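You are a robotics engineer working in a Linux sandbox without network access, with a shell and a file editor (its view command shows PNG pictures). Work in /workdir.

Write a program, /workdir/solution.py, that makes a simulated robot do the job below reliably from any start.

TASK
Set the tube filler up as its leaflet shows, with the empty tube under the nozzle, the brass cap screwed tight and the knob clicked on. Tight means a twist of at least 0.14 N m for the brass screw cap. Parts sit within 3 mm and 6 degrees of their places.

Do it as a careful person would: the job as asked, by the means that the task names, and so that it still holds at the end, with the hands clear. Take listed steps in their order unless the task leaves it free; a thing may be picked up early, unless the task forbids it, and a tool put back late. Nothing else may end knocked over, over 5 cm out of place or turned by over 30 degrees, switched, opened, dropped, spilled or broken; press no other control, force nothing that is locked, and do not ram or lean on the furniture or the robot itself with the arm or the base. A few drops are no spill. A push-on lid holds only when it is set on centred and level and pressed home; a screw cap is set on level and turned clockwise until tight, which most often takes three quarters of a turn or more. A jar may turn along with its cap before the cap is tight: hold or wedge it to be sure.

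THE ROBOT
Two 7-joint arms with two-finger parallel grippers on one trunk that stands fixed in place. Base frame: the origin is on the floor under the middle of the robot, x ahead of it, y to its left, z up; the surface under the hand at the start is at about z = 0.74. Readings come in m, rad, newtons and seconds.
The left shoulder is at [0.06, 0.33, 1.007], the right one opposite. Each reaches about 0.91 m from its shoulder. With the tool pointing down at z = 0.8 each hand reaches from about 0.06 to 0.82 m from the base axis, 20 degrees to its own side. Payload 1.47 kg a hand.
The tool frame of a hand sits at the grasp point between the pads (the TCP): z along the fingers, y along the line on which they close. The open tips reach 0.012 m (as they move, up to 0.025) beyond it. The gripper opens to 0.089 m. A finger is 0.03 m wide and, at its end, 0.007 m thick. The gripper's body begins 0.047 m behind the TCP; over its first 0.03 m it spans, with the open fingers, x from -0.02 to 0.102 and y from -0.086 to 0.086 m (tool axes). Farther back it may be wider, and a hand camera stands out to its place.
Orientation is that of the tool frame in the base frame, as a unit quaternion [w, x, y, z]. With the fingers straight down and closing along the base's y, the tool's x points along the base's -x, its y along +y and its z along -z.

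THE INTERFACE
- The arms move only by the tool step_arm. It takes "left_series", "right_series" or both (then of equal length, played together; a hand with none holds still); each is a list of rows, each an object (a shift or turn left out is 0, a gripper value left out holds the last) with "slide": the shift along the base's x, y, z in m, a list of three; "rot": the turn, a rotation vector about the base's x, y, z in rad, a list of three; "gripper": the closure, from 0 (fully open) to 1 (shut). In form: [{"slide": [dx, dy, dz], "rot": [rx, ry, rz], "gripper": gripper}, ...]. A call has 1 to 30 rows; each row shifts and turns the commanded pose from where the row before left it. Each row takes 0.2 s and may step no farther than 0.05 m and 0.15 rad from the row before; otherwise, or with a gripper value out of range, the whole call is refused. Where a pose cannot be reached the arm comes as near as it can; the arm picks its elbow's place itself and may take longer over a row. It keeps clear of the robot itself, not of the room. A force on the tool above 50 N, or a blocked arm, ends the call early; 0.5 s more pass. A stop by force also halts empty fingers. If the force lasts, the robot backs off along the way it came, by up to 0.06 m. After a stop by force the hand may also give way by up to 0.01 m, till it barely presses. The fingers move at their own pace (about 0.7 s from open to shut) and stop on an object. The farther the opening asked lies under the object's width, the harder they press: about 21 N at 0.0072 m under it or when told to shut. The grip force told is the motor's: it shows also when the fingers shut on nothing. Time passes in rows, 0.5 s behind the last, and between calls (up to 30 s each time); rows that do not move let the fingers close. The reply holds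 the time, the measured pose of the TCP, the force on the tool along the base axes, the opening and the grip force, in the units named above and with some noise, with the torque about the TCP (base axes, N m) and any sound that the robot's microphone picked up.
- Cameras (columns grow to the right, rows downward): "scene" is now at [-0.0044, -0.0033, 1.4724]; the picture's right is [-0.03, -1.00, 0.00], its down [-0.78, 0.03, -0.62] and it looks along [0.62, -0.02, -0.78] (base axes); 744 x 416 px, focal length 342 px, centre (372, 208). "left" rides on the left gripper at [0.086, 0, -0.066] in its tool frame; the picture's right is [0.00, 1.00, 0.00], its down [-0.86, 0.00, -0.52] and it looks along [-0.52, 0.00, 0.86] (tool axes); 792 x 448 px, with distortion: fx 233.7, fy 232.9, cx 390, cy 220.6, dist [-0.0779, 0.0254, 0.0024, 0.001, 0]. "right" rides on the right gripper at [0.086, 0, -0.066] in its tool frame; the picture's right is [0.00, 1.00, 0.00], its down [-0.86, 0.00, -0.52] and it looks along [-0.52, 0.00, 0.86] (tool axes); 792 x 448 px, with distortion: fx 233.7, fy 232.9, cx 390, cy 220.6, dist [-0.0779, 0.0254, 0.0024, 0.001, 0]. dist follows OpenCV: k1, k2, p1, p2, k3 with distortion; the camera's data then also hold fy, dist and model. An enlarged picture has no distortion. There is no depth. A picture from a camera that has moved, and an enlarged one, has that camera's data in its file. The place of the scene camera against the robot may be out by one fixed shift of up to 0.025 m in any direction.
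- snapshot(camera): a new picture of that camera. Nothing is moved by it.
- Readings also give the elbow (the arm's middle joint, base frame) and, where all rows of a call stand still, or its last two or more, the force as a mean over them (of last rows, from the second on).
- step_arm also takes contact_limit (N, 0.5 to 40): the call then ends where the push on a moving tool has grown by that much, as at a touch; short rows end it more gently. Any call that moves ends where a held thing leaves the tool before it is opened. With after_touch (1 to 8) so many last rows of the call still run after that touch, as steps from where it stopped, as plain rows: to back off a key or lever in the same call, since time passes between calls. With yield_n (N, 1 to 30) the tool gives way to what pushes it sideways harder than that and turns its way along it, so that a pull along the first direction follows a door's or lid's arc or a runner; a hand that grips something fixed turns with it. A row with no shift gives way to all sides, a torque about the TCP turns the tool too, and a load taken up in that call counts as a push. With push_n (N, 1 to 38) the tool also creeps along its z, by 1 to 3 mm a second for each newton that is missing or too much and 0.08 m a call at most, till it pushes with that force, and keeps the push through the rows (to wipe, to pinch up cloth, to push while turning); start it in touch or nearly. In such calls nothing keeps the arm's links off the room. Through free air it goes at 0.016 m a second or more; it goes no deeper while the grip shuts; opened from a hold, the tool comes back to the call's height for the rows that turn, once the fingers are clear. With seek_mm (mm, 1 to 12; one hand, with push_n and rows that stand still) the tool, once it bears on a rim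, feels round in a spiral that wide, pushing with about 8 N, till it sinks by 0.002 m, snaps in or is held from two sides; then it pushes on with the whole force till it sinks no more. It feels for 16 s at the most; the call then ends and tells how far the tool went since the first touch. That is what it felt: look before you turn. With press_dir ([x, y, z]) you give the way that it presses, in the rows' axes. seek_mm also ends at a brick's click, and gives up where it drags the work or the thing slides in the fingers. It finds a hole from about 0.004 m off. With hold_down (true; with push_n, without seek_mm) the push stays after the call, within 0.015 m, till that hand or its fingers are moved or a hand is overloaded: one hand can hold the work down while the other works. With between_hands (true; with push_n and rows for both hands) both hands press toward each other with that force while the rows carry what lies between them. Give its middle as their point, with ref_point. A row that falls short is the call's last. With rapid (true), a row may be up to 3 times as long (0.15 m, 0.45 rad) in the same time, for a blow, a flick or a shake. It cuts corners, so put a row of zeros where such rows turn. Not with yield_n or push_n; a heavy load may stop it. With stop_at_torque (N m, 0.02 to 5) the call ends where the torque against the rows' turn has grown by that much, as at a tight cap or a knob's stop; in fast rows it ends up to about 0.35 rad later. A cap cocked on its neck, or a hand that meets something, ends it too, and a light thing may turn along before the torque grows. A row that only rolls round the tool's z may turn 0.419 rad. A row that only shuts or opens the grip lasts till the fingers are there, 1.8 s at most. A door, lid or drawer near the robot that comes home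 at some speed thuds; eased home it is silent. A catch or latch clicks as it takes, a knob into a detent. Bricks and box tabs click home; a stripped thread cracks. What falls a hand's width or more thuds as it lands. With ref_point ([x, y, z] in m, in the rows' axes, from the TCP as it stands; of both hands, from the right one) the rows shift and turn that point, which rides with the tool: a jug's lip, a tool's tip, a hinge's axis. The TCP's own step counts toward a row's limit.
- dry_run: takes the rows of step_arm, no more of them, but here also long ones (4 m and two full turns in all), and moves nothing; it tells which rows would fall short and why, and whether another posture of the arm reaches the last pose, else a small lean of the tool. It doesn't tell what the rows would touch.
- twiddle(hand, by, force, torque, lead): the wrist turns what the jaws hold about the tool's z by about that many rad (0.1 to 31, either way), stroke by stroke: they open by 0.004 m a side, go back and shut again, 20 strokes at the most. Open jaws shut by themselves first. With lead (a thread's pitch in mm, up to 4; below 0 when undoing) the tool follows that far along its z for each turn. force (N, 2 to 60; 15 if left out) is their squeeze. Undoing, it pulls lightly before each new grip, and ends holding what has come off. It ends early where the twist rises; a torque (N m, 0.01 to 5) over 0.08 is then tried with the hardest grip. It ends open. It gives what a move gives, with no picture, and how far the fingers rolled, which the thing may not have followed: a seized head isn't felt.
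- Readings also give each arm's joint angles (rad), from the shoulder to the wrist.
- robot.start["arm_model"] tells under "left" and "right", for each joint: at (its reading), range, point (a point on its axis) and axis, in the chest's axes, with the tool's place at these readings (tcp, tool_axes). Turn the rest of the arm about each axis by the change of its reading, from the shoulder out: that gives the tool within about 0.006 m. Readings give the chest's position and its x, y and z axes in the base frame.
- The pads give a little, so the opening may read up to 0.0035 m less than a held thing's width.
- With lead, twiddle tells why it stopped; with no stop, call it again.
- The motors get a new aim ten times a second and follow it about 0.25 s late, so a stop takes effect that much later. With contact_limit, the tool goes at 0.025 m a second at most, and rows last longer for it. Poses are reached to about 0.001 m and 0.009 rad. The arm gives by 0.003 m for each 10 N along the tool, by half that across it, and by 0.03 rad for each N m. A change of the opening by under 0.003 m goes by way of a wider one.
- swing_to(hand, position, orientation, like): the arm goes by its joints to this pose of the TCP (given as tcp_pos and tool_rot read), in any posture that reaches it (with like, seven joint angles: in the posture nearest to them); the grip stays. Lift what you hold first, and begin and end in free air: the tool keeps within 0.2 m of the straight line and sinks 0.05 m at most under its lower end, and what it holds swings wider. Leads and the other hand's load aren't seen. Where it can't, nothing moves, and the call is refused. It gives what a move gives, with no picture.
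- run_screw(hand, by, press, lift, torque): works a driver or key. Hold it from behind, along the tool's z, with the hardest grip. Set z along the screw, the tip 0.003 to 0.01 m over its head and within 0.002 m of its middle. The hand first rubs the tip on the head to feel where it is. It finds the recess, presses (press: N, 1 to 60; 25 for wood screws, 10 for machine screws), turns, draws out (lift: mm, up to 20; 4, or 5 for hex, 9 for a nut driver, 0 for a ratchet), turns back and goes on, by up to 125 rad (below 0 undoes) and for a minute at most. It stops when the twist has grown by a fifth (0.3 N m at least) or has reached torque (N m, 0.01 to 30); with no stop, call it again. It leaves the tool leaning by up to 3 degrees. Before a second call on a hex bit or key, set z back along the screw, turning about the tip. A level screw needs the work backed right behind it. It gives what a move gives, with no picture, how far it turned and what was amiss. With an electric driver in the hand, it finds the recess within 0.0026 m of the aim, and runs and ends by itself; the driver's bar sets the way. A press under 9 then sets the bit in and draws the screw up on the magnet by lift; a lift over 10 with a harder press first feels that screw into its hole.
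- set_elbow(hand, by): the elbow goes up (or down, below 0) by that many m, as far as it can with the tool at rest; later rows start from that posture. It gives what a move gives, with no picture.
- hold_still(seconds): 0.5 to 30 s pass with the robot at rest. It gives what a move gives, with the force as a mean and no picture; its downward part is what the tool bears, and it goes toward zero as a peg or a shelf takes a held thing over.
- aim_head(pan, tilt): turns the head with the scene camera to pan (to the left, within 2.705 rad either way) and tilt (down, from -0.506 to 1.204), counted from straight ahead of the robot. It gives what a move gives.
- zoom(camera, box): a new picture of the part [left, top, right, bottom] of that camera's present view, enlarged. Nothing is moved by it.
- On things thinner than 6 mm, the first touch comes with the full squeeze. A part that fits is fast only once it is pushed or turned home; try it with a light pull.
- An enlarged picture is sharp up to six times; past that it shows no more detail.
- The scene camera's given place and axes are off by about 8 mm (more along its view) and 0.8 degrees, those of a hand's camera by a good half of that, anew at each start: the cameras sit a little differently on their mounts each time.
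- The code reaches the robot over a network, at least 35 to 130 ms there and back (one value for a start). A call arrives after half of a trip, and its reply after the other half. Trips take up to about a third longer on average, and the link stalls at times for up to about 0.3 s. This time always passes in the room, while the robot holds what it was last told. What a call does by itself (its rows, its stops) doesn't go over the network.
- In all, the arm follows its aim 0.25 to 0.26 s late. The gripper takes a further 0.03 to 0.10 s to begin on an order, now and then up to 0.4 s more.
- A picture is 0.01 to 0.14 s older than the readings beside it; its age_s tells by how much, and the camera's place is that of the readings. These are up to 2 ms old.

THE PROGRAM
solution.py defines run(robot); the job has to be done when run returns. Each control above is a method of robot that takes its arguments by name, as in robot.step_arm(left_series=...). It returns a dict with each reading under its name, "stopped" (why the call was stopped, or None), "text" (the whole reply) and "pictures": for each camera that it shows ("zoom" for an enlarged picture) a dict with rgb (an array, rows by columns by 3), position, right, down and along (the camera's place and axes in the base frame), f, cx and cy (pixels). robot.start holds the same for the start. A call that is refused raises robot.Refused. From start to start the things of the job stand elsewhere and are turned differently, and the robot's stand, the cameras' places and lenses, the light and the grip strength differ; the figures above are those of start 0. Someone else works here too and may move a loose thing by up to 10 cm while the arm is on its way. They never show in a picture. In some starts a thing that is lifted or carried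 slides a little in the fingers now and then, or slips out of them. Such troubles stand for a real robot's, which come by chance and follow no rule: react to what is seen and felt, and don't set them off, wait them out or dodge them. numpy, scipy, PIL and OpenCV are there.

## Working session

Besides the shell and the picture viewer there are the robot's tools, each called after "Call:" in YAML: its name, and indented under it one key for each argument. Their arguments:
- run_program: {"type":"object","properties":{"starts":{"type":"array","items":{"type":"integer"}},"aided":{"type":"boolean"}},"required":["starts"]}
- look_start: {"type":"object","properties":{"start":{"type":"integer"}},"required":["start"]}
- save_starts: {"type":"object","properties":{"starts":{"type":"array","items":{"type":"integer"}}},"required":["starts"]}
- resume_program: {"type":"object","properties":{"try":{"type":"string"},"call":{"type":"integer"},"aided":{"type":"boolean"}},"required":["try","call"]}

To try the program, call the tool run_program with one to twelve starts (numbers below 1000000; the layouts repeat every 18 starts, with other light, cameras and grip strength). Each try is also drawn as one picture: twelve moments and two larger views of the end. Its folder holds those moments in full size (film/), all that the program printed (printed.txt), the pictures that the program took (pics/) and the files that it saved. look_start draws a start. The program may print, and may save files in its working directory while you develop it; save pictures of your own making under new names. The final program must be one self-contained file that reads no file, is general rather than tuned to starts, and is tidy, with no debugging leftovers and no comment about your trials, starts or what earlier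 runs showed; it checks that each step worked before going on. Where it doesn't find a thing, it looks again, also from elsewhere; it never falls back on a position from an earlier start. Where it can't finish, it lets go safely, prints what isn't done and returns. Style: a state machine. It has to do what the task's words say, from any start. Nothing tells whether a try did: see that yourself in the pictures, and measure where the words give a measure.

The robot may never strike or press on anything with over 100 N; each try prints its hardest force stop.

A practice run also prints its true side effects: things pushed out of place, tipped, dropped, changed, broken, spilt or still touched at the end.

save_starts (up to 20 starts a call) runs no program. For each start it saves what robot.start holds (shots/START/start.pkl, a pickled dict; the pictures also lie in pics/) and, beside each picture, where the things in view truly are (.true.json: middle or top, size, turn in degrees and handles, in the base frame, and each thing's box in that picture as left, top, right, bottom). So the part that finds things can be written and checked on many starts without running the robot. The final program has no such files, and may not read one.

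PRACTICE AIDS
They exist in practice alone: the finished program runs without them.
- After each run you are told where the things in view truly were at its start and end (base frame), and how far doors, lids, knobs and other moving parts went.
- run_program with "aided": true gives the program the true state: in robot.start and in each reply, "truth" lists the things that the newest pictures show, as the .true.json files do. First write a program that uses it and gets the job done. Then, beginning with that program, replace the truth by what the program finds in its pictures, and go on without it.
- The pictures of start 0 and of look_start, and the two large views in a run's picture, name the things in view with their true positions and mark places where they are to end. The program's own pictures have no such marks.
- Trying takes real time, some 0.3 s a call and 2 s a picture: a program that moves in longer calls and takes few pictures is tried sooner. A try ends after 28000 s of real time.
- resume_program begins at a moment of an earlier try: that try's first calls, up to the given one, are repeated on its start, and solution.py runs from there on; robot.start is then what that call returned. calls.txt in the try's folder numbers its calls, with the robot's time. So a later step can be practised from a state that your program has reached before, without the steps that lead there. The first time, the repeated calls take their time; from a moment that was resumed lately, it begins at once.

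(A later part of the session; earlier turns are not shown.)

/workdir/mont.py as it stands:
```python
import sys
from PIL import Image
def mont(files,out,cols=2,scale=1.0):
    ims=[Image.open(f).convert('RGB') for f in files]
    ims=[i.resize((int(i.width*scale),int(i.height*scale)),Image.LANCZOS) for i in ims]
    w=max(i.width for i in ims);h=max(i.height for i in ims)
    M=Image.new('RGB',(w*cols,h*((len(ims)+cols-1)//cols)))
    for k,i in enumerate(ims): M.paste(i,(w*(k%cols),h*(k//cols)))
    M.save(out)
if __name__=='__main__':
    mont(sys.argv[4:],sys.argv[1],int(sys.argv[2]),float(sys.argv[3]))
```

```bash
cd /workdir; grep -v '^      #' runs/015_start12/log.txt | grep -v '^== \(choose\|accept\)' | cut -c1-230 | head -130
```

```text
== find_base None #0 t=0.0 cpu=0
   locate v000 {'rack': [475.0, 84.0, 740.0, 0.81], 'socket': [670.0, 167.0, 740.0, 0.81], 'tube': [474.0, 116.0, 744.0, 0.26], 'yoke': [568.0, 94.0, 752.0, 0.86], 'nozzle': [578.0, -73.0, 740.0, 0.75], 'barrel': [628.0, -185.0, 7
== calibrate None #6 t=7.9 cpu=12
   calibrated left [533.73 -99.71 740.  ] tilt 0.0 az 180 [ 0.44 -3.11 -1.85 -0.68  4.1   8.19]
   calibrated right [534.03 -99.72 740.  ] tilt 0.0 az 180 [ 2.94  2.6  -8.97 -1.56 -0.81 -3.04]
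   locate v007 {'rack': [487.0, 68.0, 740.0, 0.82], 'socket': [683.0, 151.0, 740.0, 0.81], 'tube': [487.0, 100.0, 744.0, 0.27], 'yoke': [581.0, 77.0, 752.0, 0.86], 'nozzle': [591.0, -90.0, 740.0, 0.74], 'barrel': [641.0, -202.0, 7
== survey tube socket #36 t=96.0 cpu=35
== examine tube socket #37 t=96.0 cpu=36
   confirm v009 0.89 [688.72 152.87 740.  ] tilt 0.0 az 0 believed [683.09 151.05 740.  ] tilt 0.0 az 0
== take tube socket #42 t=115.6 cpu=36
   reached tube socket left kind () lean 0.00 yaw -2.09 merit 14.4 [688.68 153.   740.  ] tilt 0.0 az 0 0.8 held [ 0.   0.  42.7]
== carry tube socket #50 t=129.8 cpu=36
   sight v011 0.72 held [-0.33  0.28 42.7 ] slid [ 0.04  0.26 -0.  ] pose [533.62 -99.53 776.3 ] tilt 0.3 az -15 stack [ 0.17 -0.28 -0.  ]
== insert tube socket #55 t=138.5 cpu=37
   lower True height 0.3 [-0.16 -0.39]
== release tube socket #61 t=146.4 cpu=37
   placed v012 True 0.65 [ 0.04 -0.36  0.37] tilt 0.2
== survey empty tube #68 t=161.0 cpu=37
== examine empty tube #69 t=161.0 cpu=37
   confirm v014 0.6 [488.93 102.89 744.  ] tilt 0.0 az 1 believed [487.15  99.88 744.  ] tilt 0.0 az 1
== take empty tube #74 t=171.3 cpu=38
   reached empty tube left kind () lean 0.00 yaw 1.31 merit 14.9 [488.95 103.45 744.  ] tilt 0.0 az 1 0.61 held [ 0.    0.   73.92]
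== carry empty tube #83 t=186.0 cpu=39
   sight v016 0.49 held [ 0.18  0.26 74.4 ] slid [ 0.25  0.26 -0.  ] pose [533.65 -99.34 811.3 ] tilt 0.5 az -14 stack [-0.44  0.36  0.  ]
== insert empty tube #88 t=193.6 cpu=41
   lower True height 0.1 [ 0.43 -0.19]
== release empty tube #93 t=203.7 cpu=41
   placed v017 True 0.75 [-0.3  -0.14  0.37] tilt 0.4
== survey yoke #100 t=217.8 cpu=41
== examine yoke #101 t=217.8 cpu=41
   confirm v019 0.82 [583.47  78.74 752.  ] tilt 0.0 az -0 believed [581.1   77.39 752.  ] tilt 0.0 az 1
== take yoke #106 t=228.8 cpu=42
   reached yoke left kind () lean 0.00 yaw 1.56 merit 14.5 [583.48  78.53 752.  ] tilt 0.0 az -0 0.85 held [ 0.    0.   17.12]
!! TROUBLE the yoke slipped out of the left hand
== recover yoke #114 t=243.1 cpu=42
== survey yoke #117 t=253.2 cpu=42
== look_for yoke #118 t=253.2 cpu=42
   matches v022 [('[580.73  77.75 752.  ] tilt 0.0 az 4', 0.85), ('[590.26  78.37 740.  ] tilt 0.0 az 4', 0.84), ('[582.48  78.21 740.  ] tilt 0.0 az 176', 0.52), ('[495.92 -88.68 752.  ] tilt 0.0 az 1', 0.5)]
   changes [array([231., 427., 740.]), array([657., 140., 740.])]
== study yoke #119 t=253.2 cpu=46
   recognise ['v023', 'v024'] [0.85, 0.87] [583.64  78.44 752.  ] tilt 0.0 az 3 believed [580.73  77.75 752.  ] tilt 0.0 az 4
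== plan_grasp yoke #130 t=280.9 cpu=46
== take yoke #130 t=280.9 cpu=47
   reached yoke right kind ('right', np.float64(0.0), np.float64(0.01), 0, -1.5707963267948966) lean 0.00 yaw -1.51 merit 23.2 [583.78  78.53 752.  ] tilt 0.0 az 3 0.84 held [ 0.    0.   17.12]
== carry yoke #145 t=318.1 cpu=47
   sight v026 0.78 held [-0.21 -0.11 17.  ] slid [ 0.09 -0.12 -0.  ] pose [533.08 -99.51 876.5 ] tilt 0.7 az -0 stack [ 0.43 -0.02 -0.  ]
== insert yoke #150 t=325.0 cpu=47
   lower True height -0.1 [ 0.41 -0.61]
== release yoke #156 t=333.3 cpu=47
   placed v027 True 0.79 [ 0.84 -0.36 -0.96] tilt 0.2
== survey brass nozzle #162 t=345.0 cpu=47
== examine brass nozzle #163 t=345.0 cpu=48
   confirm v029 0.77 [593.28 -90.69 740.  ] tilt 0.0 az 0 believed [590.94 -89.61 740.  ] tilt 0.0 az 0
== take brass nozzle #168 t=360.7 cpu=53
   reached brass nozzle right kind () lean 0.00 yaw 3.14 merit 9.7 [593.17 -90.67 740.  ] tilt 0.0 az 0 0.84 held [ 0.    0.   41.56]
== carry brass nozzle #176 t=374.4 cpu=53
   sight v031 0.81 held [-0.12  0.18 41.  ] slid [-0.41  0.06 -0.  ] pose [534.04 -99.08 872.2 ] tilt 0.2 az -90 stack [ 0.37 -0.09  0.  ]
== insert brass nozzle #181 t=382.7 cpu=54
   sight v032 0.82 held [-0.02  0.16 41.  ] slid [-0.3   0.04 -0.  ] pose [534.89 -99.98 837.6 ] tilt 0.4 az -90 stack [0.25 0.31 0.  ]
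   lower False height 7.6 [ 0.64 -0.18]
   lower True height 0.1 [ 0.59 -0.5 ]
== release brass nozzle #191 t=396.9 cpu=55
   placed v033 True 0.88 [ 1.08 -0.79 -0.06] tilt 0.2
== survey steel barrel #199 t=412.6 cpu=55
== examine steel barrel #200 t=412.6 cpu=55
   confirm v035 0.57 [ 642.17 -202.93  740.  ] tilt 0.0 az 0 believed [ 641.09 -201.52  740.  ] tilt 0.0 az 0
== take steel barrel #205 t=422.8 cpu=56
   reached steel barrel right kind () lean 0.00 yaw -1.57 merit 14.6 [ 642.58 -202.99  740.  ] tilt 0.0 az 0 0.77 held [ 0.   0.  47.4]
== carry steel barrel #213 t=436.8 cpu=56
   sight v037 0.78 held [ 0.42  0.04 47.1 ] slid [-0.16  0.09 -0.  ] pose [534.11 -99.75 887.8 ] tilt 0.6 az -0 stack [ 1.17 -0.34  0.  ]
== insert steel barrel #218 t=443.4 cpu=57
   lower True height 0.1 [0.66 0.37]
== release steel barrel #223 t=450.1 cpu=57
   placed v038 True 0.47 [1.95 0.35 1.28] tilt 0.2
== survey piston #229 t=461.2 cpu=57
== examine piston #230 t=461.2 cpu=57
   confirm v040 0.74 [666.09 -49.46 740.  ] tilt 0.0 az 0 believed [661.74 -49.11 740.  ] tilt 0.0 az 0
== take piston #235 t=473.6 cpu=58
   reached piston right kind () lean 0.00 yaw -1.31 merit 14.4 [665.94 -49.37 740.  ] tilt 0.0 az 0 0.81 held [ 0.    0.   82.06]
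== carry piston #243 t=487.7 cpu=59
   sight v042 0.71 held [ 0.96  0.24 87.14] slid [ 0.52 -0.15  4.64] pose [534.15 -99.35 935.36] tilt 0.1 az -0 stack [ 1.5   0.13 -0.  ]
== insert piston #248 t=494.6 cpu=60
   lower True height 1.3 [-0.19  1.13]
== release piston #253 t=503.9 cpu=60
   placed v043 True 0.5 [1.61 0.17 0.28] tilt 0.1
== survey brass screw cap #260 t=516.1 cpu=60
== examine brass screw cap #261 t=516.1 cpu=60
   confirm v045 0.8 [410.14 -62.31 740.  ] tilt 0.0 az 0 believed [411.21 -63.96 740.  ] tilt 0.0 az 0
== take brass screw cap #266 t=528.8 cpu=62
   reached brass screw cap left kind () lean 0.00 yaw 0.79 merit 14.7 [410.39 -62.71 740.  ] tilt 0.0 az 0 0.8 held [ 0.   0.  24.5]
== carry brass screw cap #274 t=542.7 cpu=62
   sight v047 0.73 held [ 0.37  0.15 24.6 ] slid [ 0.4   0.16 -0.  ] pose [532.76 -99.77 969.2 ] tilt 0.4 az 15 stack [0.49 0.2  0.  ]
== insert brass screw cap #279 t=550.1 cpu=63
   lower True height 0.4 [0.04 0.01]
== release brass screw cap #285 t=559.4 cpu=63
   placed v048 True 0.75 [0.29 0.2  0.89] tilt 0.1
== tighten brass screw cap #292 t=572.6 cpu=63
   reached steel barrel left kind () lean 1.47 yaw -1.58 merit -28.9 [533.88 -99.71 862.  ] tilt 0.0 az 180 None held [29.82  0.   11.99]
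   reached brass screw cap right kind () lean 0.00 yaw -1.31 merit 14.9 [533.88 -99.71 918.7 ] tilt 0.0 az 180 None held [ 0.   0.  24.5]
   twiddle keys [('stopped', None), ('clock', 626.2), ('fingers rolled', 4.992), ('strokes', 3)]
   twiddle keys [('stopped', None), ('clock', 645.1), ('fingers rolled', 4.992), ('strokes', 3)]
   twiddle keys [('stopped', 'the twist at the wrist rose to the torque asked for'), ('clock', 669.0), ('fingers rolled', 2.321), ('strokes', 3)]
   twiddle keys [('stopped', 'the twist at the wrist rose to the torque asked for'), ('clock', 680.4), ('fingers rolled', 0.017), ('strokes', 2)]
== survey palm knob #322 t=706.8 cpu=64
== examine palm knob #323 t=706.8 cpu=64
   confirm v051 0.82 [ 490.35 -230.08  740.  ] tilt 0.0 az 0 believed [ 491.02 -228.81  740.  ] tilt 0.0 az 0
== take palm knob #328 t=718.3 cpu=66
   reached palm knob right kind () lean 0.00 yaw 2.09 merit 14.3 [ 490.43 -230.02  740.  ] tilt 0.0 az 0 0.75 held [ 0.    0.   29.83]
== carry palm knob #335 t=732.0 cpu=66
   sight v053 0.8 held [ 0.18  0.02 33.46] slid [-0.01  0.05  4.06] pose [533.1  -99.48 964.94] tilt 0.4 az 30 stack [ 0.11 -0.02  0.  ]
== insert palm knob #340 t=739.4 cpu=67
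   lower True height -0.1 [0.15 0.14]
== press_on palm knob #345 t=746.0 cpu=67
== release palm knob #345 t=746.0 cpu=67
   placed v054 True 0.87 [-0.06  0.15 -0.61] tilt 0.1
== finish None #351 t=757.3 cpu=67
END 757.3 66.91625414 {'brass screw cap': '[534.46 -99.95 914.26] tilt 0.0 az 180'} {'setbacks': 1}
```

Call:
run_program:
  starts: [8,10,11,13,14,15,16,17]

```text
start 8: the program ran to its end; ended at 744 s after 360 calls; force stops 0; side effects: none; picture: runs/016_start8/film.png
truly, at the start (base frame, m): tube socket middle [0.7, 0.242, 0.761], turned 21.0 degrees; empty paint tube middle [0.539, 0.152, 0.785], turned -90.0 degrees; yoke middle [0.634, 0.128, 0.756], turned -90.0 degrees; brass nozzle middle [0.378, -0.107, 0.76], turned 78.0 degrees; steel barrel middle [0.661, -0.285, 0.771], turned -134.0 degrees; piston middle [0.688, -0.086, 0.781], turned -65.0 degrees; brass screw cap middle [0.432, -0.004, 0.747], turned -170.0 degrees; palm knob middle [0.754, -0.115, 0.752], turned -109.0 degrees; brass-gear roll middle [0.577, -0.43, 0.774], turned -90.0 degrees; two-gear roll middle [0.649, -0.425, 0.774], turned -90.0 degrees
truly, at the end (base frame, m): tube socket middle [0.584, -0.05, 0.775], turned -9.0 degrees; empty paint tube middle [0.584, -0.05, 0.8], turned -90.0 degrees; yoke middle [0.584, -0.05, 0.852], turned -90.0 degrees; brass nozzle middle [0.584, -0.051, 0.85], turned 122.0 degrees; steel barrel middle [0.584, -0.05, 0.893], turned -126.0 degrees; brass screw cap middle [0.584, -0.05, 0.921], turned -162.0 degrees; palm knob middle [0.584, -0.05, 0.953], turned -109.0 degrees; brass-gear roll middle [0.577, -0.43, 0.774], turned -90.0 degrees
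insert: the left hand does not reach its aim
Done: all parts are fitted, the cap is tight and the knob is clicked on.

start 10: the program ran to its end; ended at 1121 s after 465 calls; force stops 0; side effects: none; picture: runs/016_start10/film.png
truly, at the start (base frame, m): tube socket middle [0.661, 0.092, 0.761], turned -138.0 degrees; empty paint tube middle [0.489, 0.152, 0.785], turned -90.0 degrees; yoke middle [0.584, 0.128, 0.756], turned -90.0 degrees; brass nozzle middle [0.452, 0.254, 0.76], turned -28.0 degrees; steel barrel middle [0.425, 0.093, 0.771], turned -132.0 degrees; piston middle [0.407, -0.073, 0.781], turned -126.0 degrees; brass screw cap middle [0.466, -0.291, 0.747], turned -164.0 degrees; palm knob middle [0.677, -0.068, 0.752], turned -157.0 degrees
truly, at the end (base frame, m): tube socket middle [0.534, -0.05, 0.775], turned -154.0 degrees; empty paint tube middle [0.535, -0.049, 0.8], turned -86.0 degrees; yoke middle [0.534, -0.05, 0.852], turned -90.0 degrees; brass nozzle middle [0.534, -0.049, 0.85], turned -152.0 degrees; steel barrel middle [0.534, -0.049, 0.893], turned 168.0 degrees; piston middle [0.534, -0.05, 0.912], turned -142.0 degrees; brass screw cap middle [0.534, -0.049, 0.922], turned -147.0 degrees; palm knob middle [0.534, -0.05, 0.953], turned -157.0 degrees; brass-gear roll middle [0.527, -0.43, 0.774], turned -90.0 degrees; two-gear roll middle [0.599, -0.425, 0.774], turned -90.0 degrees
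carry: the piston slipped out of the right hand
put_aside: the piston slipped out of the right hand
Done: all parts are fitted, the cap is tight and the knob is clicked on.

start 11: the program ran to its end; ended at 878 s after 378 calls; force stops 0; side effects: none; picture: runs/016_start11/film.png
truly, at the start (base frame, m): tube socket middle [0.73, 0.005, 0.761], turned -94.0 degrees; empty paint tube middle [0.489, 0.202, 0.785], turned -90.0 degrees; yoke middle [0.584, 0.178, 0.756], turned -90.0 degrees; brass nozzle middle [0.465, 0.047, 0.76], turned -140.0 degrees; steel barrel middle [0.676, -0.211, 0.771], turned 98.0 degrees; piston middle [0.683, -0.095, 0.781], turned 180.0 degrees; brass screw cap middle [0.649, 0.038, 0.747], turned 77.0 degrees; palm knob middle [0.49, -0.188, 0.752], turned 112.0 degrees; brass-gear roll middle [0.527, -0.38, 0.774], turned -90.0 degrees; two-gear roll middle [0.599, -0.375, 0.774], turned -90.0 degrees; black-gear roll middle [0.671, -0.372, 0.774], turned -90.0 degrees
truly, at the end (base frame, m): tube socket middle [0.534, 0.0, 0.775], turned -33.0 degrees; empty paint tube middle [0.534, 0.001, 0.8], turned -118.0 degrees; yoke middle [0.534, 0.0, 0.852], turned -90.0 degrees; brass nozzle middle [0.534, 0.001, 0.85], turned -103.0 degrees; steel barrel middle [0.534, 0.001, 0.893], turned 101.0 degrees; piston middle [0.535, 0.001, 0.912], turned -165.0 degrees; brass screw cap middle [0.534, 0.001, 0.922], turned 65.0 degrees; palm knob middle [0.535, 0.001, 0.953], turned 156.0 degrees; brass-gear roll middle [0.527, -0.38, 0.774], turned -90.0 degrees; two-gear roll middle [0.599, -0.375, 0.774], turned -90.0 degrees; bearing comb middle [0.549, -0.74, 0.759], turned -90.0 degrees
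take: the brass nozzle is not between the fingers
Done: all parts are fitted, the cap is tight and the knob is clicked on.

start 13: the program ran to its end; ended at 1513 s after 610 calls; force stops 0; side effects: tf knob on the floor; picture: runs/016_start13/film.png
truly, at the start (base frame, m): tube socket middle [0.697, 0.149, 0.761], turned -30.0 degrees; empty paint tube middle [0.489, 0.202, 0.785], turned -90.0 degrees; yoke middle [0.584, 0.178, 0.756], turned -90.0 degrees; brass nozzle middle [0.348, 0.014, 0.76], turned -136.0 degrees; steel barrel middle [0.632, -0.124, 0.771], turned 179.0 degrees; piston middle [0.434, 0.019, 0.781], turned -62.0 degrees; brass screw cap middle [0.454, -0.208, 0.747], turned 31.0 degrees; palm knob middle [0.655, -0.019, 0.752], turned -60.0 degrees
truly, at the end (base frame, m): tube socket middle [0.534, 0.0, 0.775], turned -29.0 degrees; empty paint tube middle [0.535, 0.0, 0.8], turned -116.0 degrees; yoke middle [0.534, 0.0, 0.852], turned -90.0 degrees; brass nozzle middle [0.534, -0.001, 0.85], turned 164.0 degrees; steel barrel middle [0.535, -0.001, 0.893], turned 169.0 degrees; piston middle [0.535, -0.001, 0.912], turned -46.0 degrees; brass screw cap middle [0.535, -0.001, 0.922], turned 56.0 degrees; palm knob middle [0.087, -0.398, 0.012], turned -31.0 degrees; brass-gear roll middle [0.527, -0.38, 0.774], turned -90.0 degrees; two-gear roll middle [0.599, -0.375, 0.774], turned -90.0 degrees; bearing comb middle [0.549, -0.74, 0.759], turned -90.0 degrees
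insert: the palm knob does not go into its place
carry: the palm knob slipped out of the left hand
look_for: the palm knob is nowhere to be seen
study: the right hand fell short on its way
study: the right hand fell short on its way
study: the right hand fell short on its way
study: the right hand fell short on its way
study: the right hand fell short on its way
Not done: fitting the palm knob

start 14: the program ran to its end; ended at 698 s after 323 calls; force stops 0; side effects: none; picture: runs/016_start14/film.png
truly, at the start (base frame, m): tube socket middle [0.377, 0.095, 0.761], turned -154.0 degrees; empty paint tube middle [0.489, 0.202, 0.785], turned -90.0 degrees; yoke middle [0.584, 0.178, 0.756], turned -90.0 degrees; brass nozzle middle [0.371, 0.191, 0.76], turned 114.0 degrees; steel barrel middle [0.343, -0.168, 0.771], turned 127.0 degrees; piston middle [0.407, -0.083, 0.781], turned 68.0 degrees; brass screw cap middle [0.671, -0.081, 0.747], turned 143.0 degrees; palm knob middle [0.651, -0.206, 0.752], turned -105.0 degrees; brass-gear roll middle [0.527, -0.38, 0.774], turned -90.0 degrees; two-gear roll middle [0.599, -0.375, 0.774], turned -90.0 degrees; black-gear roll middle [0.671, -0.372, 0.774], turned -90.0 degrees
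truly, at the end (base frame, m): tube socket middle [0.534, 0.0, 0.775], turned -168.0 degrees; empty paint tube middle [0.534, 0.0, 0.8], turned -117.0 degrees; yoke middle [0.534, 0.001, 0.852], turned -90.0 degrees; brass nozzle middle [0.534, 0.001, 0.85], turned 39.0 degrees; steel barrel middle [0.534, 0.002, 0.893], turned 168.0 degrees; piston middle [0.534, 0.001, 0.912], turned 98.0 degrees; brass screw cap middle [0.534, 0.002, 0.921], turned 141.0 degrees; palm knob middle [0.534, 0.001, 0.953], turned -91.0 degrees; brass-gear roll middle [0.527, -0.38, 0.774], turned -90.0 degrees; two-gear roll middle [0.599, -0.375, 0.774], turned -90.0 degrees; bearing comb middle [0.549, -0.74, 0.759], turned -90.0 degrees
Done: all parts are fitted, the cap is tight and the knob is clicked on.

start 15: the program ran to its end; ended at 979 s after 423 calls; force stops 0; side effects: none; picture: runs/016_start15/film.png
truly, at the start (base frame, m): tube socket middle [0.671, -0.136, 0.761], turned 30.0 degrees; empty paint tube middle [0.489, 0.202, 0.785], turned -90.0 degrees; yoke middle [0.584, 0.178, 0.756], turned -90.0 degrees; brass nozzle middle [0.432, 0.038, 0.76], turned 19.0 degrees; steel barrel middle [0.671, 0.172, 0.771], turned 120.0 degrees; piston middle [0.389, -0.318, 0.781], turned 123.0 degrees; brass screw cap middle [0.473, -0.144, 0.747], turned -180.0 degrees; palm knob middle [0.604, -0.008, 0.752], turned -52.0 degrees
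truly, at the end (base frame, m): tube socket middle [0.534, 0.0, 0.775], turned 61.0 degrees; empty paint tube middle [0.534, 0.001, 0.8], turned -119.0 degrees; yoke middle [0.534, 0.001, 0.852], turned -90.0 degrees; brass nozzle middle [0.534, 0.001, 0.85], turned 63.0 degrees; steel barrel middle [0.533, 0.001, 0.893], turned 100.0 degrees; piston middle [0.534, 0.001, 0.912], turned -165.0 degrees; brass screw cap middle [0.533, 0.001, 0.921], turned -149.0 degrees; palm knob middle [0.534, 0.001, 0.953], turned -56.0 degrees; brass-gear roll middle [0.527, -0.38, 0.774], turned -90.0 degrees; two-gear roll middle [0.599, -0.375, 0.774], turned -90.0 degrees; bearing comb middle [0.549, -0.74, 0.759], turned -90.0 degrees
carry: the tube socket slipped out of the right hand
carry: the tube socket slipped out of the left hand
Done: all parts are fitted, the cap is tight and the knob is clicked on.

start 16: the program ran to its end; ended at 668 s after 318 calls; force stops 0; side effects: none; picture: runs/016_start16/film.png
truly, at the start (base frame, m): tube socket middle [0.693, 0.162, 0.761], turned -135.0 degrees; empty paint tube middle [0.489, 0.252, 0.785], turned -90.0 degrees; yoke middle [0.584, 0.228, 0.756], turned -90.0 degrees; brass nozzle middle [0.596, 0.058, 0.76], turned 18.0 degrees; steel barrel middle [0.673, 0.021, 0.771], turned 75.0 degrees; piston middle [0.385, 0.014, 0.781], turned -120.0 degrees; brass screw cap middle [0.649, -0.062, 0.747], turned -59.0 degrees; palm knob middle [0.51, -0.139, 0.752], turned 67.0 degrees; brass-gear roll middle [0.527, -0.33, 0.774], turned -90.0 degrees; two-gear roll middle [0.599, -0.325, 0.774], turned -90.0 degrees
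truly, at the end (base frame, m): tube socket middle [0.534, 0.05, 0.775], turned -179.0 degrees; empty paint tube middle [0.534, 0.049, 0.8], turned -105.0 degrees; yoke middle [0.533, 0.05, 0.852], turned -90.0 degrees; brass nozzle middle [0.534, 0.05, 0.85], turned 108.0 degrees; steel barrel middle [0.534, 0.051, 0.893], turned 71.0 degrees; piston middle [0.533, 0.051, 0.912], turned -105.0 degrees; brass screw cap middle [0.534, 0.051, 0.921], turned -61.0 degrees; palm knob middle [0.533, 0.051, 0.953], turned 67.0 degrees; brass-gear roll middle [0.527, -0.33, 0.774], turned -90.0 degrees; bearing comb middle [0.549, -0.69, 0.759], turned -90.0 degrees
Done: all parts are fitted, the cap is tight and the knob is clicked on.

start 17: the program ran to its end; ended at 670 s after 326 calls; force stops 0; side effects: none; picture: runs/016_start17/film.png
truly, at the start (base frame, m): tube socket middle [0.419, 0.204, 0.761], turned 75.0 degrees; empty paint tube middle [0.489, 0.252, 0.785], turned -90.0 degrees; yoke middle [0.584, 0.228, 0.756], turned -90.0 degrees; brass nozzle middle [0.655, 0.057, 0.76], turned 24.0 degrees; steel barrel middle [0.678, -0.067, 0.771], turned -76.0 degrees; piston middle [0.491, -0.114, 0.781], turned -121.0 degrees; brass screw cap middle [0.4, 0.092, 0.747], turned 170.0 degrees; palm knob middle [0.422, -0.079, 0.752], turned 34.0 degrees; brass-gear roll middle [0.527, -0.33, 0.774], turned -90.0 degrees
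truly, at the end (base frame, m): tube socket middle [0.534, 0.05, 0.775], turned 45.0 degrees; empty paint tube middle [0.534, 0.049, 0.8], turned -105.0 degrees; yoke middle [0.534, 0.05, 0.852], turned -90.0 degrees; brass nozzle middle [0.534, 0.05, 0.85], turned 38.0 degrees; steel barrel middle [0.534, 0.05, 0.893], turned -79.0 degrees; piston middle [0.533, 0.05, 0.912], turned -121.0 degrees; brass screw cap middle [0.534, 0.05, 0.921], turned 138.0 degrees; palm knob middle [0.533, 0.05, 0.953], turned 64.0 degrees; brass-gear roll middle [0.527, -0.33, 0.774], turned -90.0 degrees; bearing comb middle [0.549, -0.69, 0.759], turned -90.0 degrees
Done: all parts are fitted, the cap is tight and the knob is clicked on.
```

```bash
cd /workdir; mkdir -p dev/src_016 && cp src/*.py dev/src_016/; L=runs/016_start13/log.txt; n=$(grep -n '== survey palm knob' $L | head -1 | cut -d: -f1); tail -n +$n $L | cut -c1-250 | head -75
```

```text
== survey palm knob #289 t=626.0 cpu=71
== examine palm knob #290 t=626.0 cpu=71
      #291 628.1 step_arm r n1  [ 279.9 -519.9 1019.2] F [-0.4, -0.1, 0.7] gap 0.0539 0.0 q [-0.1  2.5 -0.   1.3 -2.2] 
      #292 634.8 step_arm r n30  [ 641.3  -26.  1018.6] F [0.0, 0.2, -0.6] gap 0.0539 0.0 q [ 0.4  0.8 -0.3  1.6 -1.2] 
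      #293 637.0 step_arm r n8  [656.  -17.  840.6] F [0.0, 0.1, -0.6] gap 0.0539 0.1 q [ 0.4  1.2 -0.3  1.2 -1.2] 
   confirm v047 0.75 [654.91 -18.98 740.  ] tilt 0.0 az 0 believed [655.27 -18.15 740.  ] tilt 0.0 az 0
== take palm knob #295 t=638.0 cpu=72
      #296 641.5 step_arm r n13 {'contact_limit': 4} [654.9 -19.7 797.7] F [0.3, -0.2, -0.1] gap 0.0539 0.1 q [ 0.4  1.2 -0.4  1.1 -1.2] 
      #297 643.8 step_arm r n9 {'contact_limit': 4} [654.6 -18.8 769.4] F [0.0, 0.4, 0.8] gap 0.0539 0.0 q [ 0.4  1.2 -0.4  1.  -1.2] 
   reached palm knob right kind () lean 0.00 yaw -1.31 merit 14.3 [654.78 -19.03 740.  ] tilt 0.0 az 0 0.71 held [ 0.    0.   29.83]
      #300 646.6 step_arm r n1  [654.7 -18.8 769.7] F [0.0, -0.1, 0.1] gap 0.0356 27.7 q [ 0.4  1.2 -0.4  1.  -1.2] 
      #302 650.8 step_arm r n13 {'contact_limit': 15} [654.8 -18.8 809.6] F [0.2, 0.0, 0.9] gap 0.0356 27.8 q [ 0.4  1.2 -0.3  1.1 -1.2] 
== carry palm knob #302 t=650.8 cpu=72
      #303 653.8 step_arm r n10  [ 640.8  -26.9 1027.6] F [-0.5, -0.5, 0.2] gap 0.0356 27.5 q [ 0.4  0.8 -0.3  1.6 -1.2] 
      #304 656.0 step_arm r n8  [ 534.1    1.7 1029.1] F [-0.8, -0.9, 0.2] gap 0.0356 27.6 q [ 0.5  1.4 -0.2  1.4 -1.1] 
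      #305 656.9 step_arm r n2  [534.    0.2 998.3] F [0.4, -1.0, -0.9] gap 0.0356 27.3 q [ 0.5  1.5 -0.2  1.3 -1.1] 
   sight v049 0.77 held [-0.57 -0.04 29.7 ] slid [-0.16 -0.03  0.  ] pose [534.05   0.08 968.9 ] tilt 0.4 az -0 stack [-0.06 -0.12 -0.  ]
== insert palm knob #307 t=658.0 cpu=73
      #308 660.1 step_arm r n5  [534.    0.3 986. ] F [-0.6, 0.3, 0.0] gap 0.0356 27.5 q [ 0.5  1.5 -0.2  1.3 -1.1] 
      #309 660.9 step_arm r n1  [534.    0.6 986.3] F [-0.1, -0.1, 0.0] gap 0.0356 27.4 q [ 0.5  1.5 -0.2  1.3 -1.1] 
      #310 661.6 step_arm r n1  [533.1   0.9 985.3] F [-0.4, 0.0, -0.2] gap 0.0356 27.5 q [ 0.5  1.5 -0.2  1.3 -1.1] 
      #311 662.3 step_arm r n1  [534.3   0.7 985.1] F [-0.2, 0.2, 0.6] gap 0.0356 27.7 q [ 0.5  1.5 -0.2  1.3 -1.1] 
      #312 663.8 step_arm r n8 {'contact_limit': 5} [534.3   0.9 982.8] F [0.7, -0.2, -0.5] gap 0.0356 27.1 q [ 0.5  1.5 -0.2  1.3 -1.1] ['stopped in row 5 (right hand): the force on the tool changed by as much as was asked; the ']
      #313 665.3 step_arm r n8 {'contact_limit': 7} [534.5   0.9 982.8] F [-0.4, -0.3, 0.6] gap 0.0356 27.6 q [ 0.5  1.5 -0.2  1.3 -1.1] ['stopped in row 4 (right hand): the force on the tool changed by as much as was asked; the ']
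   sight v050 0.77 held [-0.54 -0.05 29.7 ] slid [-0.13 -0.04  0.  ] pose [534.76   0.54 953.1 ] tilt 0.2 az 0 stack [-0.08 -0.35  0.  ]
   lower False height 12.1 [0.85 0.31]
      #316 684.0 step_arm r n10 {'push_n': 8, 'seek_mm': 2} [534.8   1.3 982.6] F [1.2, -1.8, 8.1] gap 0.0356 27.2 q [ 0.5  1.5 -0.2  1.3 -1.1] ['the right tool went since the first touch: [-0.0003, 0.0005, -0.0001]']
      #317 685.3 step_arm r n7 {'contact_limit': 5} [534.3   1.9 982.7] F [-0.4, -0.6, 0.6] gap 0.0356 27.6 q [ 0.5  1.5 -0.2  1.3 -1.1] ['stopped in row 4 (right hand): the force on the tool changed by as much as was asked; the ']
   sight v051 0.77 held [-0.58 -0.08 29.7 ] slid [-0.17 -0.06  0.  ] pose [533.3    1.45 952.9 ] tilt 0.1 az 0 stack [ 0.07 -0.14 -0.  ]
   lower False height 11.9 [-0.61  1.23]
      #320 688.8 step_arm r n6 {'contact_limit': 15} [534.4   0.4 994.4] F [0.6, 0.3, 0.2] gap 0.0356 27.3 q [ 0.5  1.5 -0.2  1.3 -1.1] 
   sight v052 0.77 held [-0.77 -0.04 29.7 ] slid [-0.36 -0.03 -0.  ] pose [534.59  -0.13 964.5 ] tilt 0.6 az 0 stack [ 0.19 -0.23 -0.  ]
      #323 691.4 step_arm r n2  [534.5   1.3 986.6] F [0.5, 0.4, -0.3] gap 0.0356 27.4 q [ 0.5  1.5 -0.2  1.3 -1.1] 
      #324 692.2 step_arm r n1  [533.4   0.1 985.6] F [0.1, 0.5, -0.8] gap 0.0356 27.5 q [ 0.5  1.5 -0.2  1.3 -1.1] 
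      #325 692.9 step_arm r n1  [534.6  -0.1 985.5] F [-0.2, 0.2, -0.7] gap 0.0356 27.2 q [ 0.5  1.5 -0.2  1.2 -1.1] 
      #326 693.6 step_arm r n1  [533.6   1.6 985.7] F [-0.7, 0.7, -1.0] gap 0.0356 27.7 q [ 0.5  1.5 -0.2  1.3 -1.1] 
      #327 695.1 step_arm r n8 {'contact_limit': 5} [534.5   0.6 982.7] F [-1.1, -0.4, 0.1] gap 0.0356 27.5 q [ 0.5  1.5 -0.2  1.3 -1.1] ['stopped in row 4 (right hand): the force on the tool changed by as much as was asked; the ']
      #328 696.5 step_arm r n7 {'contact_limit': 7} [534.5   0.9 982.7] F [-0.1, -0.3, 0.3] gap 0.0356 27.6 q [ 0.5  1.5 -0.2  1.3 -1.1] ['stopped in row 4 (right hand): the force on the tool changed by as much as was asked; the ']
   sight v053 0.78 held [-0.74 -0.04 29.7 ] slid [-0.33 -0.03 -0.  ] pose [534.49   0.35 953.  ] tilt 0.3 az 0 stack [ 0.09 -0.14  0.  ]
   lower False height 12.0 [0.33 0.23]
      #331 715.3 step_arm r n10 {'push_n': 8, 'seek_mm': 3} [536.1   0.8 982.6] F [-0.9, 3.1, 8.2] gap 0.0356 27.8 q [ 0.5  1.5 -0.2  1.2 -1.1] ['the right tool went since the first touch: [0.0012, -0.0002, 0.0002]']
      #332 716.6 step_arm r n7 {'contact_limit': 5} [536.9   1.6 982.6] F [-0.7, -0.5, 0.8] gap 0.0356 27.6 q [ 0.5  1.5 -0.2  1.2 -1.1] ['stopped in row 4 (right hand): the force on the tool changed by as much as was asked; the ']
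   sight v054 0.79 held [-0.72 -0.05 29.7 ] slid [-0.31 -0.04 -0.  ] pose [537.13   1.5  952.9 ] tilt 0.5 az 0 stack [ 0.4 -0.   0. ]
   lower False height 11.9 [2.97 1.38]
      #335 720.0 step_arm r n6 {'contact_limit': 15} [534.2  -0.  994.6] F [-0.1, 1.4, -0.4] gap 0.0356 27.2 q [ 0.5  1.5 -0.2  1.3 -1.1] 
   sight v055 0.75 held [-0.85 -0.03 29.7 ] slid [-0.44 -0.02 -0.  ] pose [534.18  -0.42 964.9 ] tilt 0.5 az 0 stack [ 0.07 -0.09  0.  ]
      #338 722.6 step_arm r n2  [534.1   0.2 985.9] F [0.7, 0.3, -0.9] gap 0.0356 27.1 q [ 0.5  1.5 -0.2  1.2 -1.1] 
      #339 723.3 step_arm r n1  [534.1   1.5 985.9] F [0.5, 1.4, -0.3] gap 0.0356 27.7 q [ 0.5  1.5 -0.2  1.3 -1.1] 
      #340 724.0 step_arm r n1  [534.1  -0.  985.3] F [-0.4, -0.3, -0.8] gap 0.0356 27.0 q [ 0.5  1.5 -0.2  1.3 -1.1] 
      #341 724.8 step_arm r n1  [534.1   0.1 985.6] F [0.4, 0.0, -0.2] gap 0.0356 27.1 q [ 0.5  1.5 -0.2  1.3 -1.1] 
      #342 726.3 step_arm r n8 {'contact_limit': 5} [534.4   1.3 982.5] F [0.5, -0.5, 0.6] gap 0.0356 27.6 q [ 0.5  1.5 -0.2  1.3 -1.1] ['stopped in row 5 (right hand): the force on the tool changed by as much as was asked; the ']
      #343 727.7 step_arm r n7 {'contact_limit': 7} [533.9   1.  982.5] F [-0.7, 1.1, 0.3] gap 0.0356 27.4 q [ 0.5  1.5 -0.2  1.2 -1.1] ['stopped in row 4 (right hand): the force on the tool changed by as much as was asked; the ']
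   sight v056 0.77 held [-0.82 -0.04 29.7 ] slid [-0.42 -0.03 -0.  ] pose [534.     0.88 952.79] tilt 0.1 az 0 stack [ 0.22  0.2  -0.  ]
   lower False height 11.8 [-0.05  0.62]
      #346 746.9 step_arm r n10 {'push_n': 8, 'seek_mm': 4} [534.6   1.3 982.4] F [0.2, -1.5, 8.9] gap 0.0356 27.9 q [ 0.5  1.5 -0.2  1.2 -1.1] ['the right tool went since the first touch: [0.0, 0.0004, -0.0001]']
      #347 748.2 step_arm r n7 {'contact_limit': 5} [534.3   1.6 982.5] F [-0.8, -1.5, 0.7] gap 0.0356 27.3 q [ 0.5  1.5 -0.2  1.2 -1.1] ['stopped in row 4 (right hand): the force on the tool changed by as much as was asked; the ']
   sight v057 0.79 held [-0.84 -0.07 29.7 ] slid [-0.43 -0.06 -0.  ] pose [534.24   1.38 952.79] tilt 0.2 az -0 stack [ 0.3  -0.18  0.  ]
   lower False height 11.8 [0.2  1.12]
      #350 751.6 step_arm r n6 {'contact_limit': 15} [534.5   0.2 994.4] F [0.8, -0.2, -0.6] gap 0.0356 27.7 q [ 0.5  1.5 -0.2  1.3 -1.1] 
   sight v058 0.78 held [-0.92 -0.05 29.69] slid [-0.51 -0.04 -0.  ] pose [534.48  -0.09 964.49] tilt 0.2 az -0 stack [ 0.37 -0.13  0.  ]
!! TROUBLE the palm knob does not go into its place
== recover palm knob #352 t=752.6 cpu=79
== put_aside palm knob #352 t=752.6 cpu=79
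      #353 755.0 step_arm r n2  [ 533.6    0.  1025. ] F [0.4, 0.3, -0.5] gap 0.0356 27.2 q [ 0.5  1.4 -0.2  1.4 -1.1] 
      #354 757.4 step_arm r n9  [ 460.3 -179.4 1024.1] F [-0.4, 0.6, -0.5] gap 0.0353 26.9 q [ 0.4  2.1  0.1  1.3 -2.1] 
      #355 759.9 step_arm r n10  [ 460.6 -179.8  798.6] F [0.5, -0.2, 0.3] gap 0.0353 27.7 q [ 0.3  2.4 -0.1  0.6 -2. ] 
   sight v059 0.79 held [-0.87 -0.07 30.98] slid [-0.46 -0.06  1.28] pose [ 460.76 -179.92  767.91] tilt 0.3 az 30 stack [0. 0. 0.]
      #358 763.9 step_arm r n12 {'contact_limit': 3} [ 458.4 -180.7  770.8] F [0.4, -0.6, 0.5] gap 0.0353 27.7 q [ 0.3  2.4 -0.1  0.5 -1.9] ['stopped in row 11 (right hand): the force on the tool changed by as much as was asked; the']
      #359 764.8 step_arm r n1  [ 458.9 -180.6  770.7] F [-0.2, -0.1, 0.6] gap 0.0467 0.1 q [ 0.3  2.4 -0.1  0.5 -1.9] 
      #360 767.2 step_arm r n9  [ 460.  -180.6  841.6] F [0.2, -0.5, -0.2] gap 0.0467 0.0 q [ 0.4  2.4  0.   0.7 -2. ] 
== study palm knob #360 t=767.2 cpu=79
      #361 768.4 step_arm r n1  [ 460.  -180.7  841.4] F [0.6, 0.7, 0.1] gap 0.0889 0.0 q [ 0.4  2.4  0.   0.7 -2. ] 
      #362 771.0 step_arm r n10  [ 456.4 -181.4  841.2] F [-0.8, -0.3, -0.4] gap 0.0889 0.0 q [ 0.4  2.4 -0.   0.7 -2.8] 
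      #363 771.7 step_arm r n1  [ 455.8 -181.5  833. ] F [0.4, 0.7, 0.8] gap 0.0889 0.1 q [ 0.4  2.4 -0.   0.7 -2.8] 
      #366 779.4 step_arm r n30  [ 458.4 -180.8  833. ] F [-0.2, 0.3, 0.2] gap 0.0889 0.0 q [ 0.2  2.4 -0.   0.7  0.4] 
```

```bash
cd /workdir && R=runs/016_start13; ls $R/v04[3-9]*.jpg $R/v05*.jpg | tr '\n' ' '; python3 mont.py /tmp/m.png 2 1 $R/v045*.jpg $R/v049*.jpg $R/v050*.jpg $R/v053*.jpg; L=$R/log.txt; n=$(grep -n '== survey palm knob' $L | head -1 | cut -d: -f1); tail -n +$n $L | grep -v '^      #' | cut -c1-260 | tail -n +27 | head -60
```

```text
runs/016_start13/v043_carry_cap.jpg runs/016_start13/v044_release_cap.jpg runs/016_start13/v045_tighten_cap.jpg runs/016_start13/v046_survey_knob.jpg runs/016_start13/v047_examine_knob.jpg runs/016_start13/v048_take_knob.jpg runs/016_start13/v049_carry_knob.jpg runs/016_start13/v050_insert_knob.jpg runs/016_start13/v051_insert_knob.jpg runs/016_start13/v052_insert_knob.jpg runs/016_start13/v053_insert_knob.jpg runs/016_start13/v054_insert_knob.jpg runs/016_start13/v055_insert_knob.jpg runs/016_start13/v056_insert_knob.jpg runs/016_start13/v057_insert_knob.jpg runs/016_start13/v058_insert_knob.jpg runs/016_start13/v059_put_aside_knob.jpg    sight v059 0.79 held [-0.87 -0.07 30.98] slid [-0.46 -0.06  1.28] pose [ 460.76 -179.92  767.91] tilt 0.3 az 30 stack [0. 0. 0.]
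== study palm knob #360 t=767.2 cpu=79
   recognise ['v060', 'v061'] [0.79, 0.55] [ 458.8  -179.95  740.  ] tilt 0.0 az 0 believed [ 458.53 -180.64  739.81] tilt 0.3 az 30
== plan_grasp palm knob #369 t=782.5 cpu=87
== take palm knob #369 t=782.5 cpu=87
   reached palm knob left kind ('left', np.float64(0.0), np.float64(0.011), 0, 0) lean 0.00 yaw -2.62 merit 24.3 [ 458.14 -179.73  740.  ] tilt 0.0 az 0 0.77 held [ 0.    0.   29.83]
== carry palm knob #384 t=824.8 cpu=87
!! TROUBLE the palm knob slipped out of the left hand
== recover palm knob #385 t=827.5 cpu=88
== choose palm knob #391 t=840.4 cpu=88
== survey palm knob #391 t=840.4 cpu=88
== look_for palm knob #392 t=840.4 cpu=88
   matches v064 [('[ 836.23 -138.23  749.5 ] tilt 59.7 az 135', 0.55), ('[ 840.38 -129.09  749.5 ] tilt 59.7 az -179', 0.55), ('[ 841.5  -133.46  758.  ] tilt 90.0 az 165', 0.5), ('[ 838.02 -121.76  749.5 ] tilt 59.7 az -150', 0.5)]
   changes [array([320.,  10., 740.]), array([ 604., -149.,  740.]), array([ 419., -218.,  740.]), array([674., 145., 740.]), array([410.,   7., 740.])]
== study palm knob #393 t=840.4 cpu=94
   recognise ['v065', 'v066'] None None believed [320.03   9.59 740.  ] tilt 0.0 az 0
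== look_for palm knob #403 t=869.5 cpu=95
== study palm knob #403 t=869.5 cpu=95
   recognise ['v067', 'v068'] None None believed [ 603.72 -149.18  740.  ] tilt 0.0 az 0
== look_for palm knob #417 t=903.1 cpu=96
== study palm knob #417 t=903.1 cpu=96
   recognise ['v069', 'v070'] None None believed [ 418.83 -218.07  740.  ] tilt 0.0 az 0
== look_for palm knob #427 t=928.6 cpu=96
   matches v071 []
   matches v072 []
   matches v073 [('[521.89 -39.56 770.  ] tilt 90.0 az -169', 0.62)]
== study palm knob #445 t=992.5 cpu=119
   recognise ['v074', 'v075'] None None believed [521.89 -39.56 770.  ] tilt 90.0 az -169
== look_for palm knob #459 t=1034.4 cpu=134
   matches v076 [('[515.99  59.84 770.  ] tilt 90.0 az 166', 0.48), ('[ 601.22 -322.55  758.  ] tilt 90.0 az 88', 0.43)]
== study palm knob #463 t=1053.7 cpu=139
   recognise ['v077', 'v078'] None None believed [515.99  59.84 770.  ] tilt 90.0 az 166
== look_for palm knob #477 t=1091.9 cpu=150
   matches v079 []
   matches v080 [('[835.96 -84.65 758.  ] tilt 90.0 az -135', 0.61), ('[838.88 -91.12 749.5 ] tilt 59.7 az -165', 0.61), ('[834.17 -86.75 749.5 ] tilt 59.7 az -135', 0.59), ('[840.14 -90.26 758.  ] tilt 90.0 az -164', 0.58)]
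== study palm knob #491 t=1139.4 cpu=160
   recognise ['v081', 'v082'] None None believed [835.96 -84.65 758.  ] tilt 90.0 az -135
== look_for palm knob #503 t=1171.5 cpu=178
   matches v083 []
   matches v084 []
   matches v085 []
   matches v086 []
   matches v087 []
   matches v088 []
!! TROUBLE the palm knob is nowhere to be seen
== recover palm knob #552 t=1324.2 cpu=200
== choose palm knob #555 t=1337.0 cpu=200
== survey palm knob #555 t=1337.0 cpu=200
== look_for palm knob #556 t=1337.0 cpu=200
   matches v090 [('[ 836.27 -139.01  749.5 ] tilt 59.7 az 135', 0.56), ('[ 840.08 -129.08  749.5 ] tilt 59.7 az -179', 0.55), ('[ 838.16 -121.32  749.5 ] tilt 59.7 az -150', 0.51), ('[ 841.42 -133.45  758.  ] tilt 90.0 az 165', 0.5)]
   changes [array([320.,  10., 740.]), array([233., 460., 740.]), array([ 604., -149.,  740.]), array([ 419., -218.,  740.]), array([674., 145., 740.])]
== study palm knob #557 t=1337.0 cpu=206
   recognise ['v091', 'v092'] None None believed [319.96   9.9  740.  ] tilt 0.0 az 0
== look_for palm knob #566 t=1365.7 cpu=207
== study palm knob #566 t=1365.7 cpu=207
!! TROUBLE the right hand fell short on its way
== recover palm knob #572 t=1388.8 cpu=208
== choose palm knob #576 t=1402.2 cpu=208
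== survey palm knob #576 t=1402.2 cpu=208
== study palm knob #577 t=1402.2 cpu=208
```

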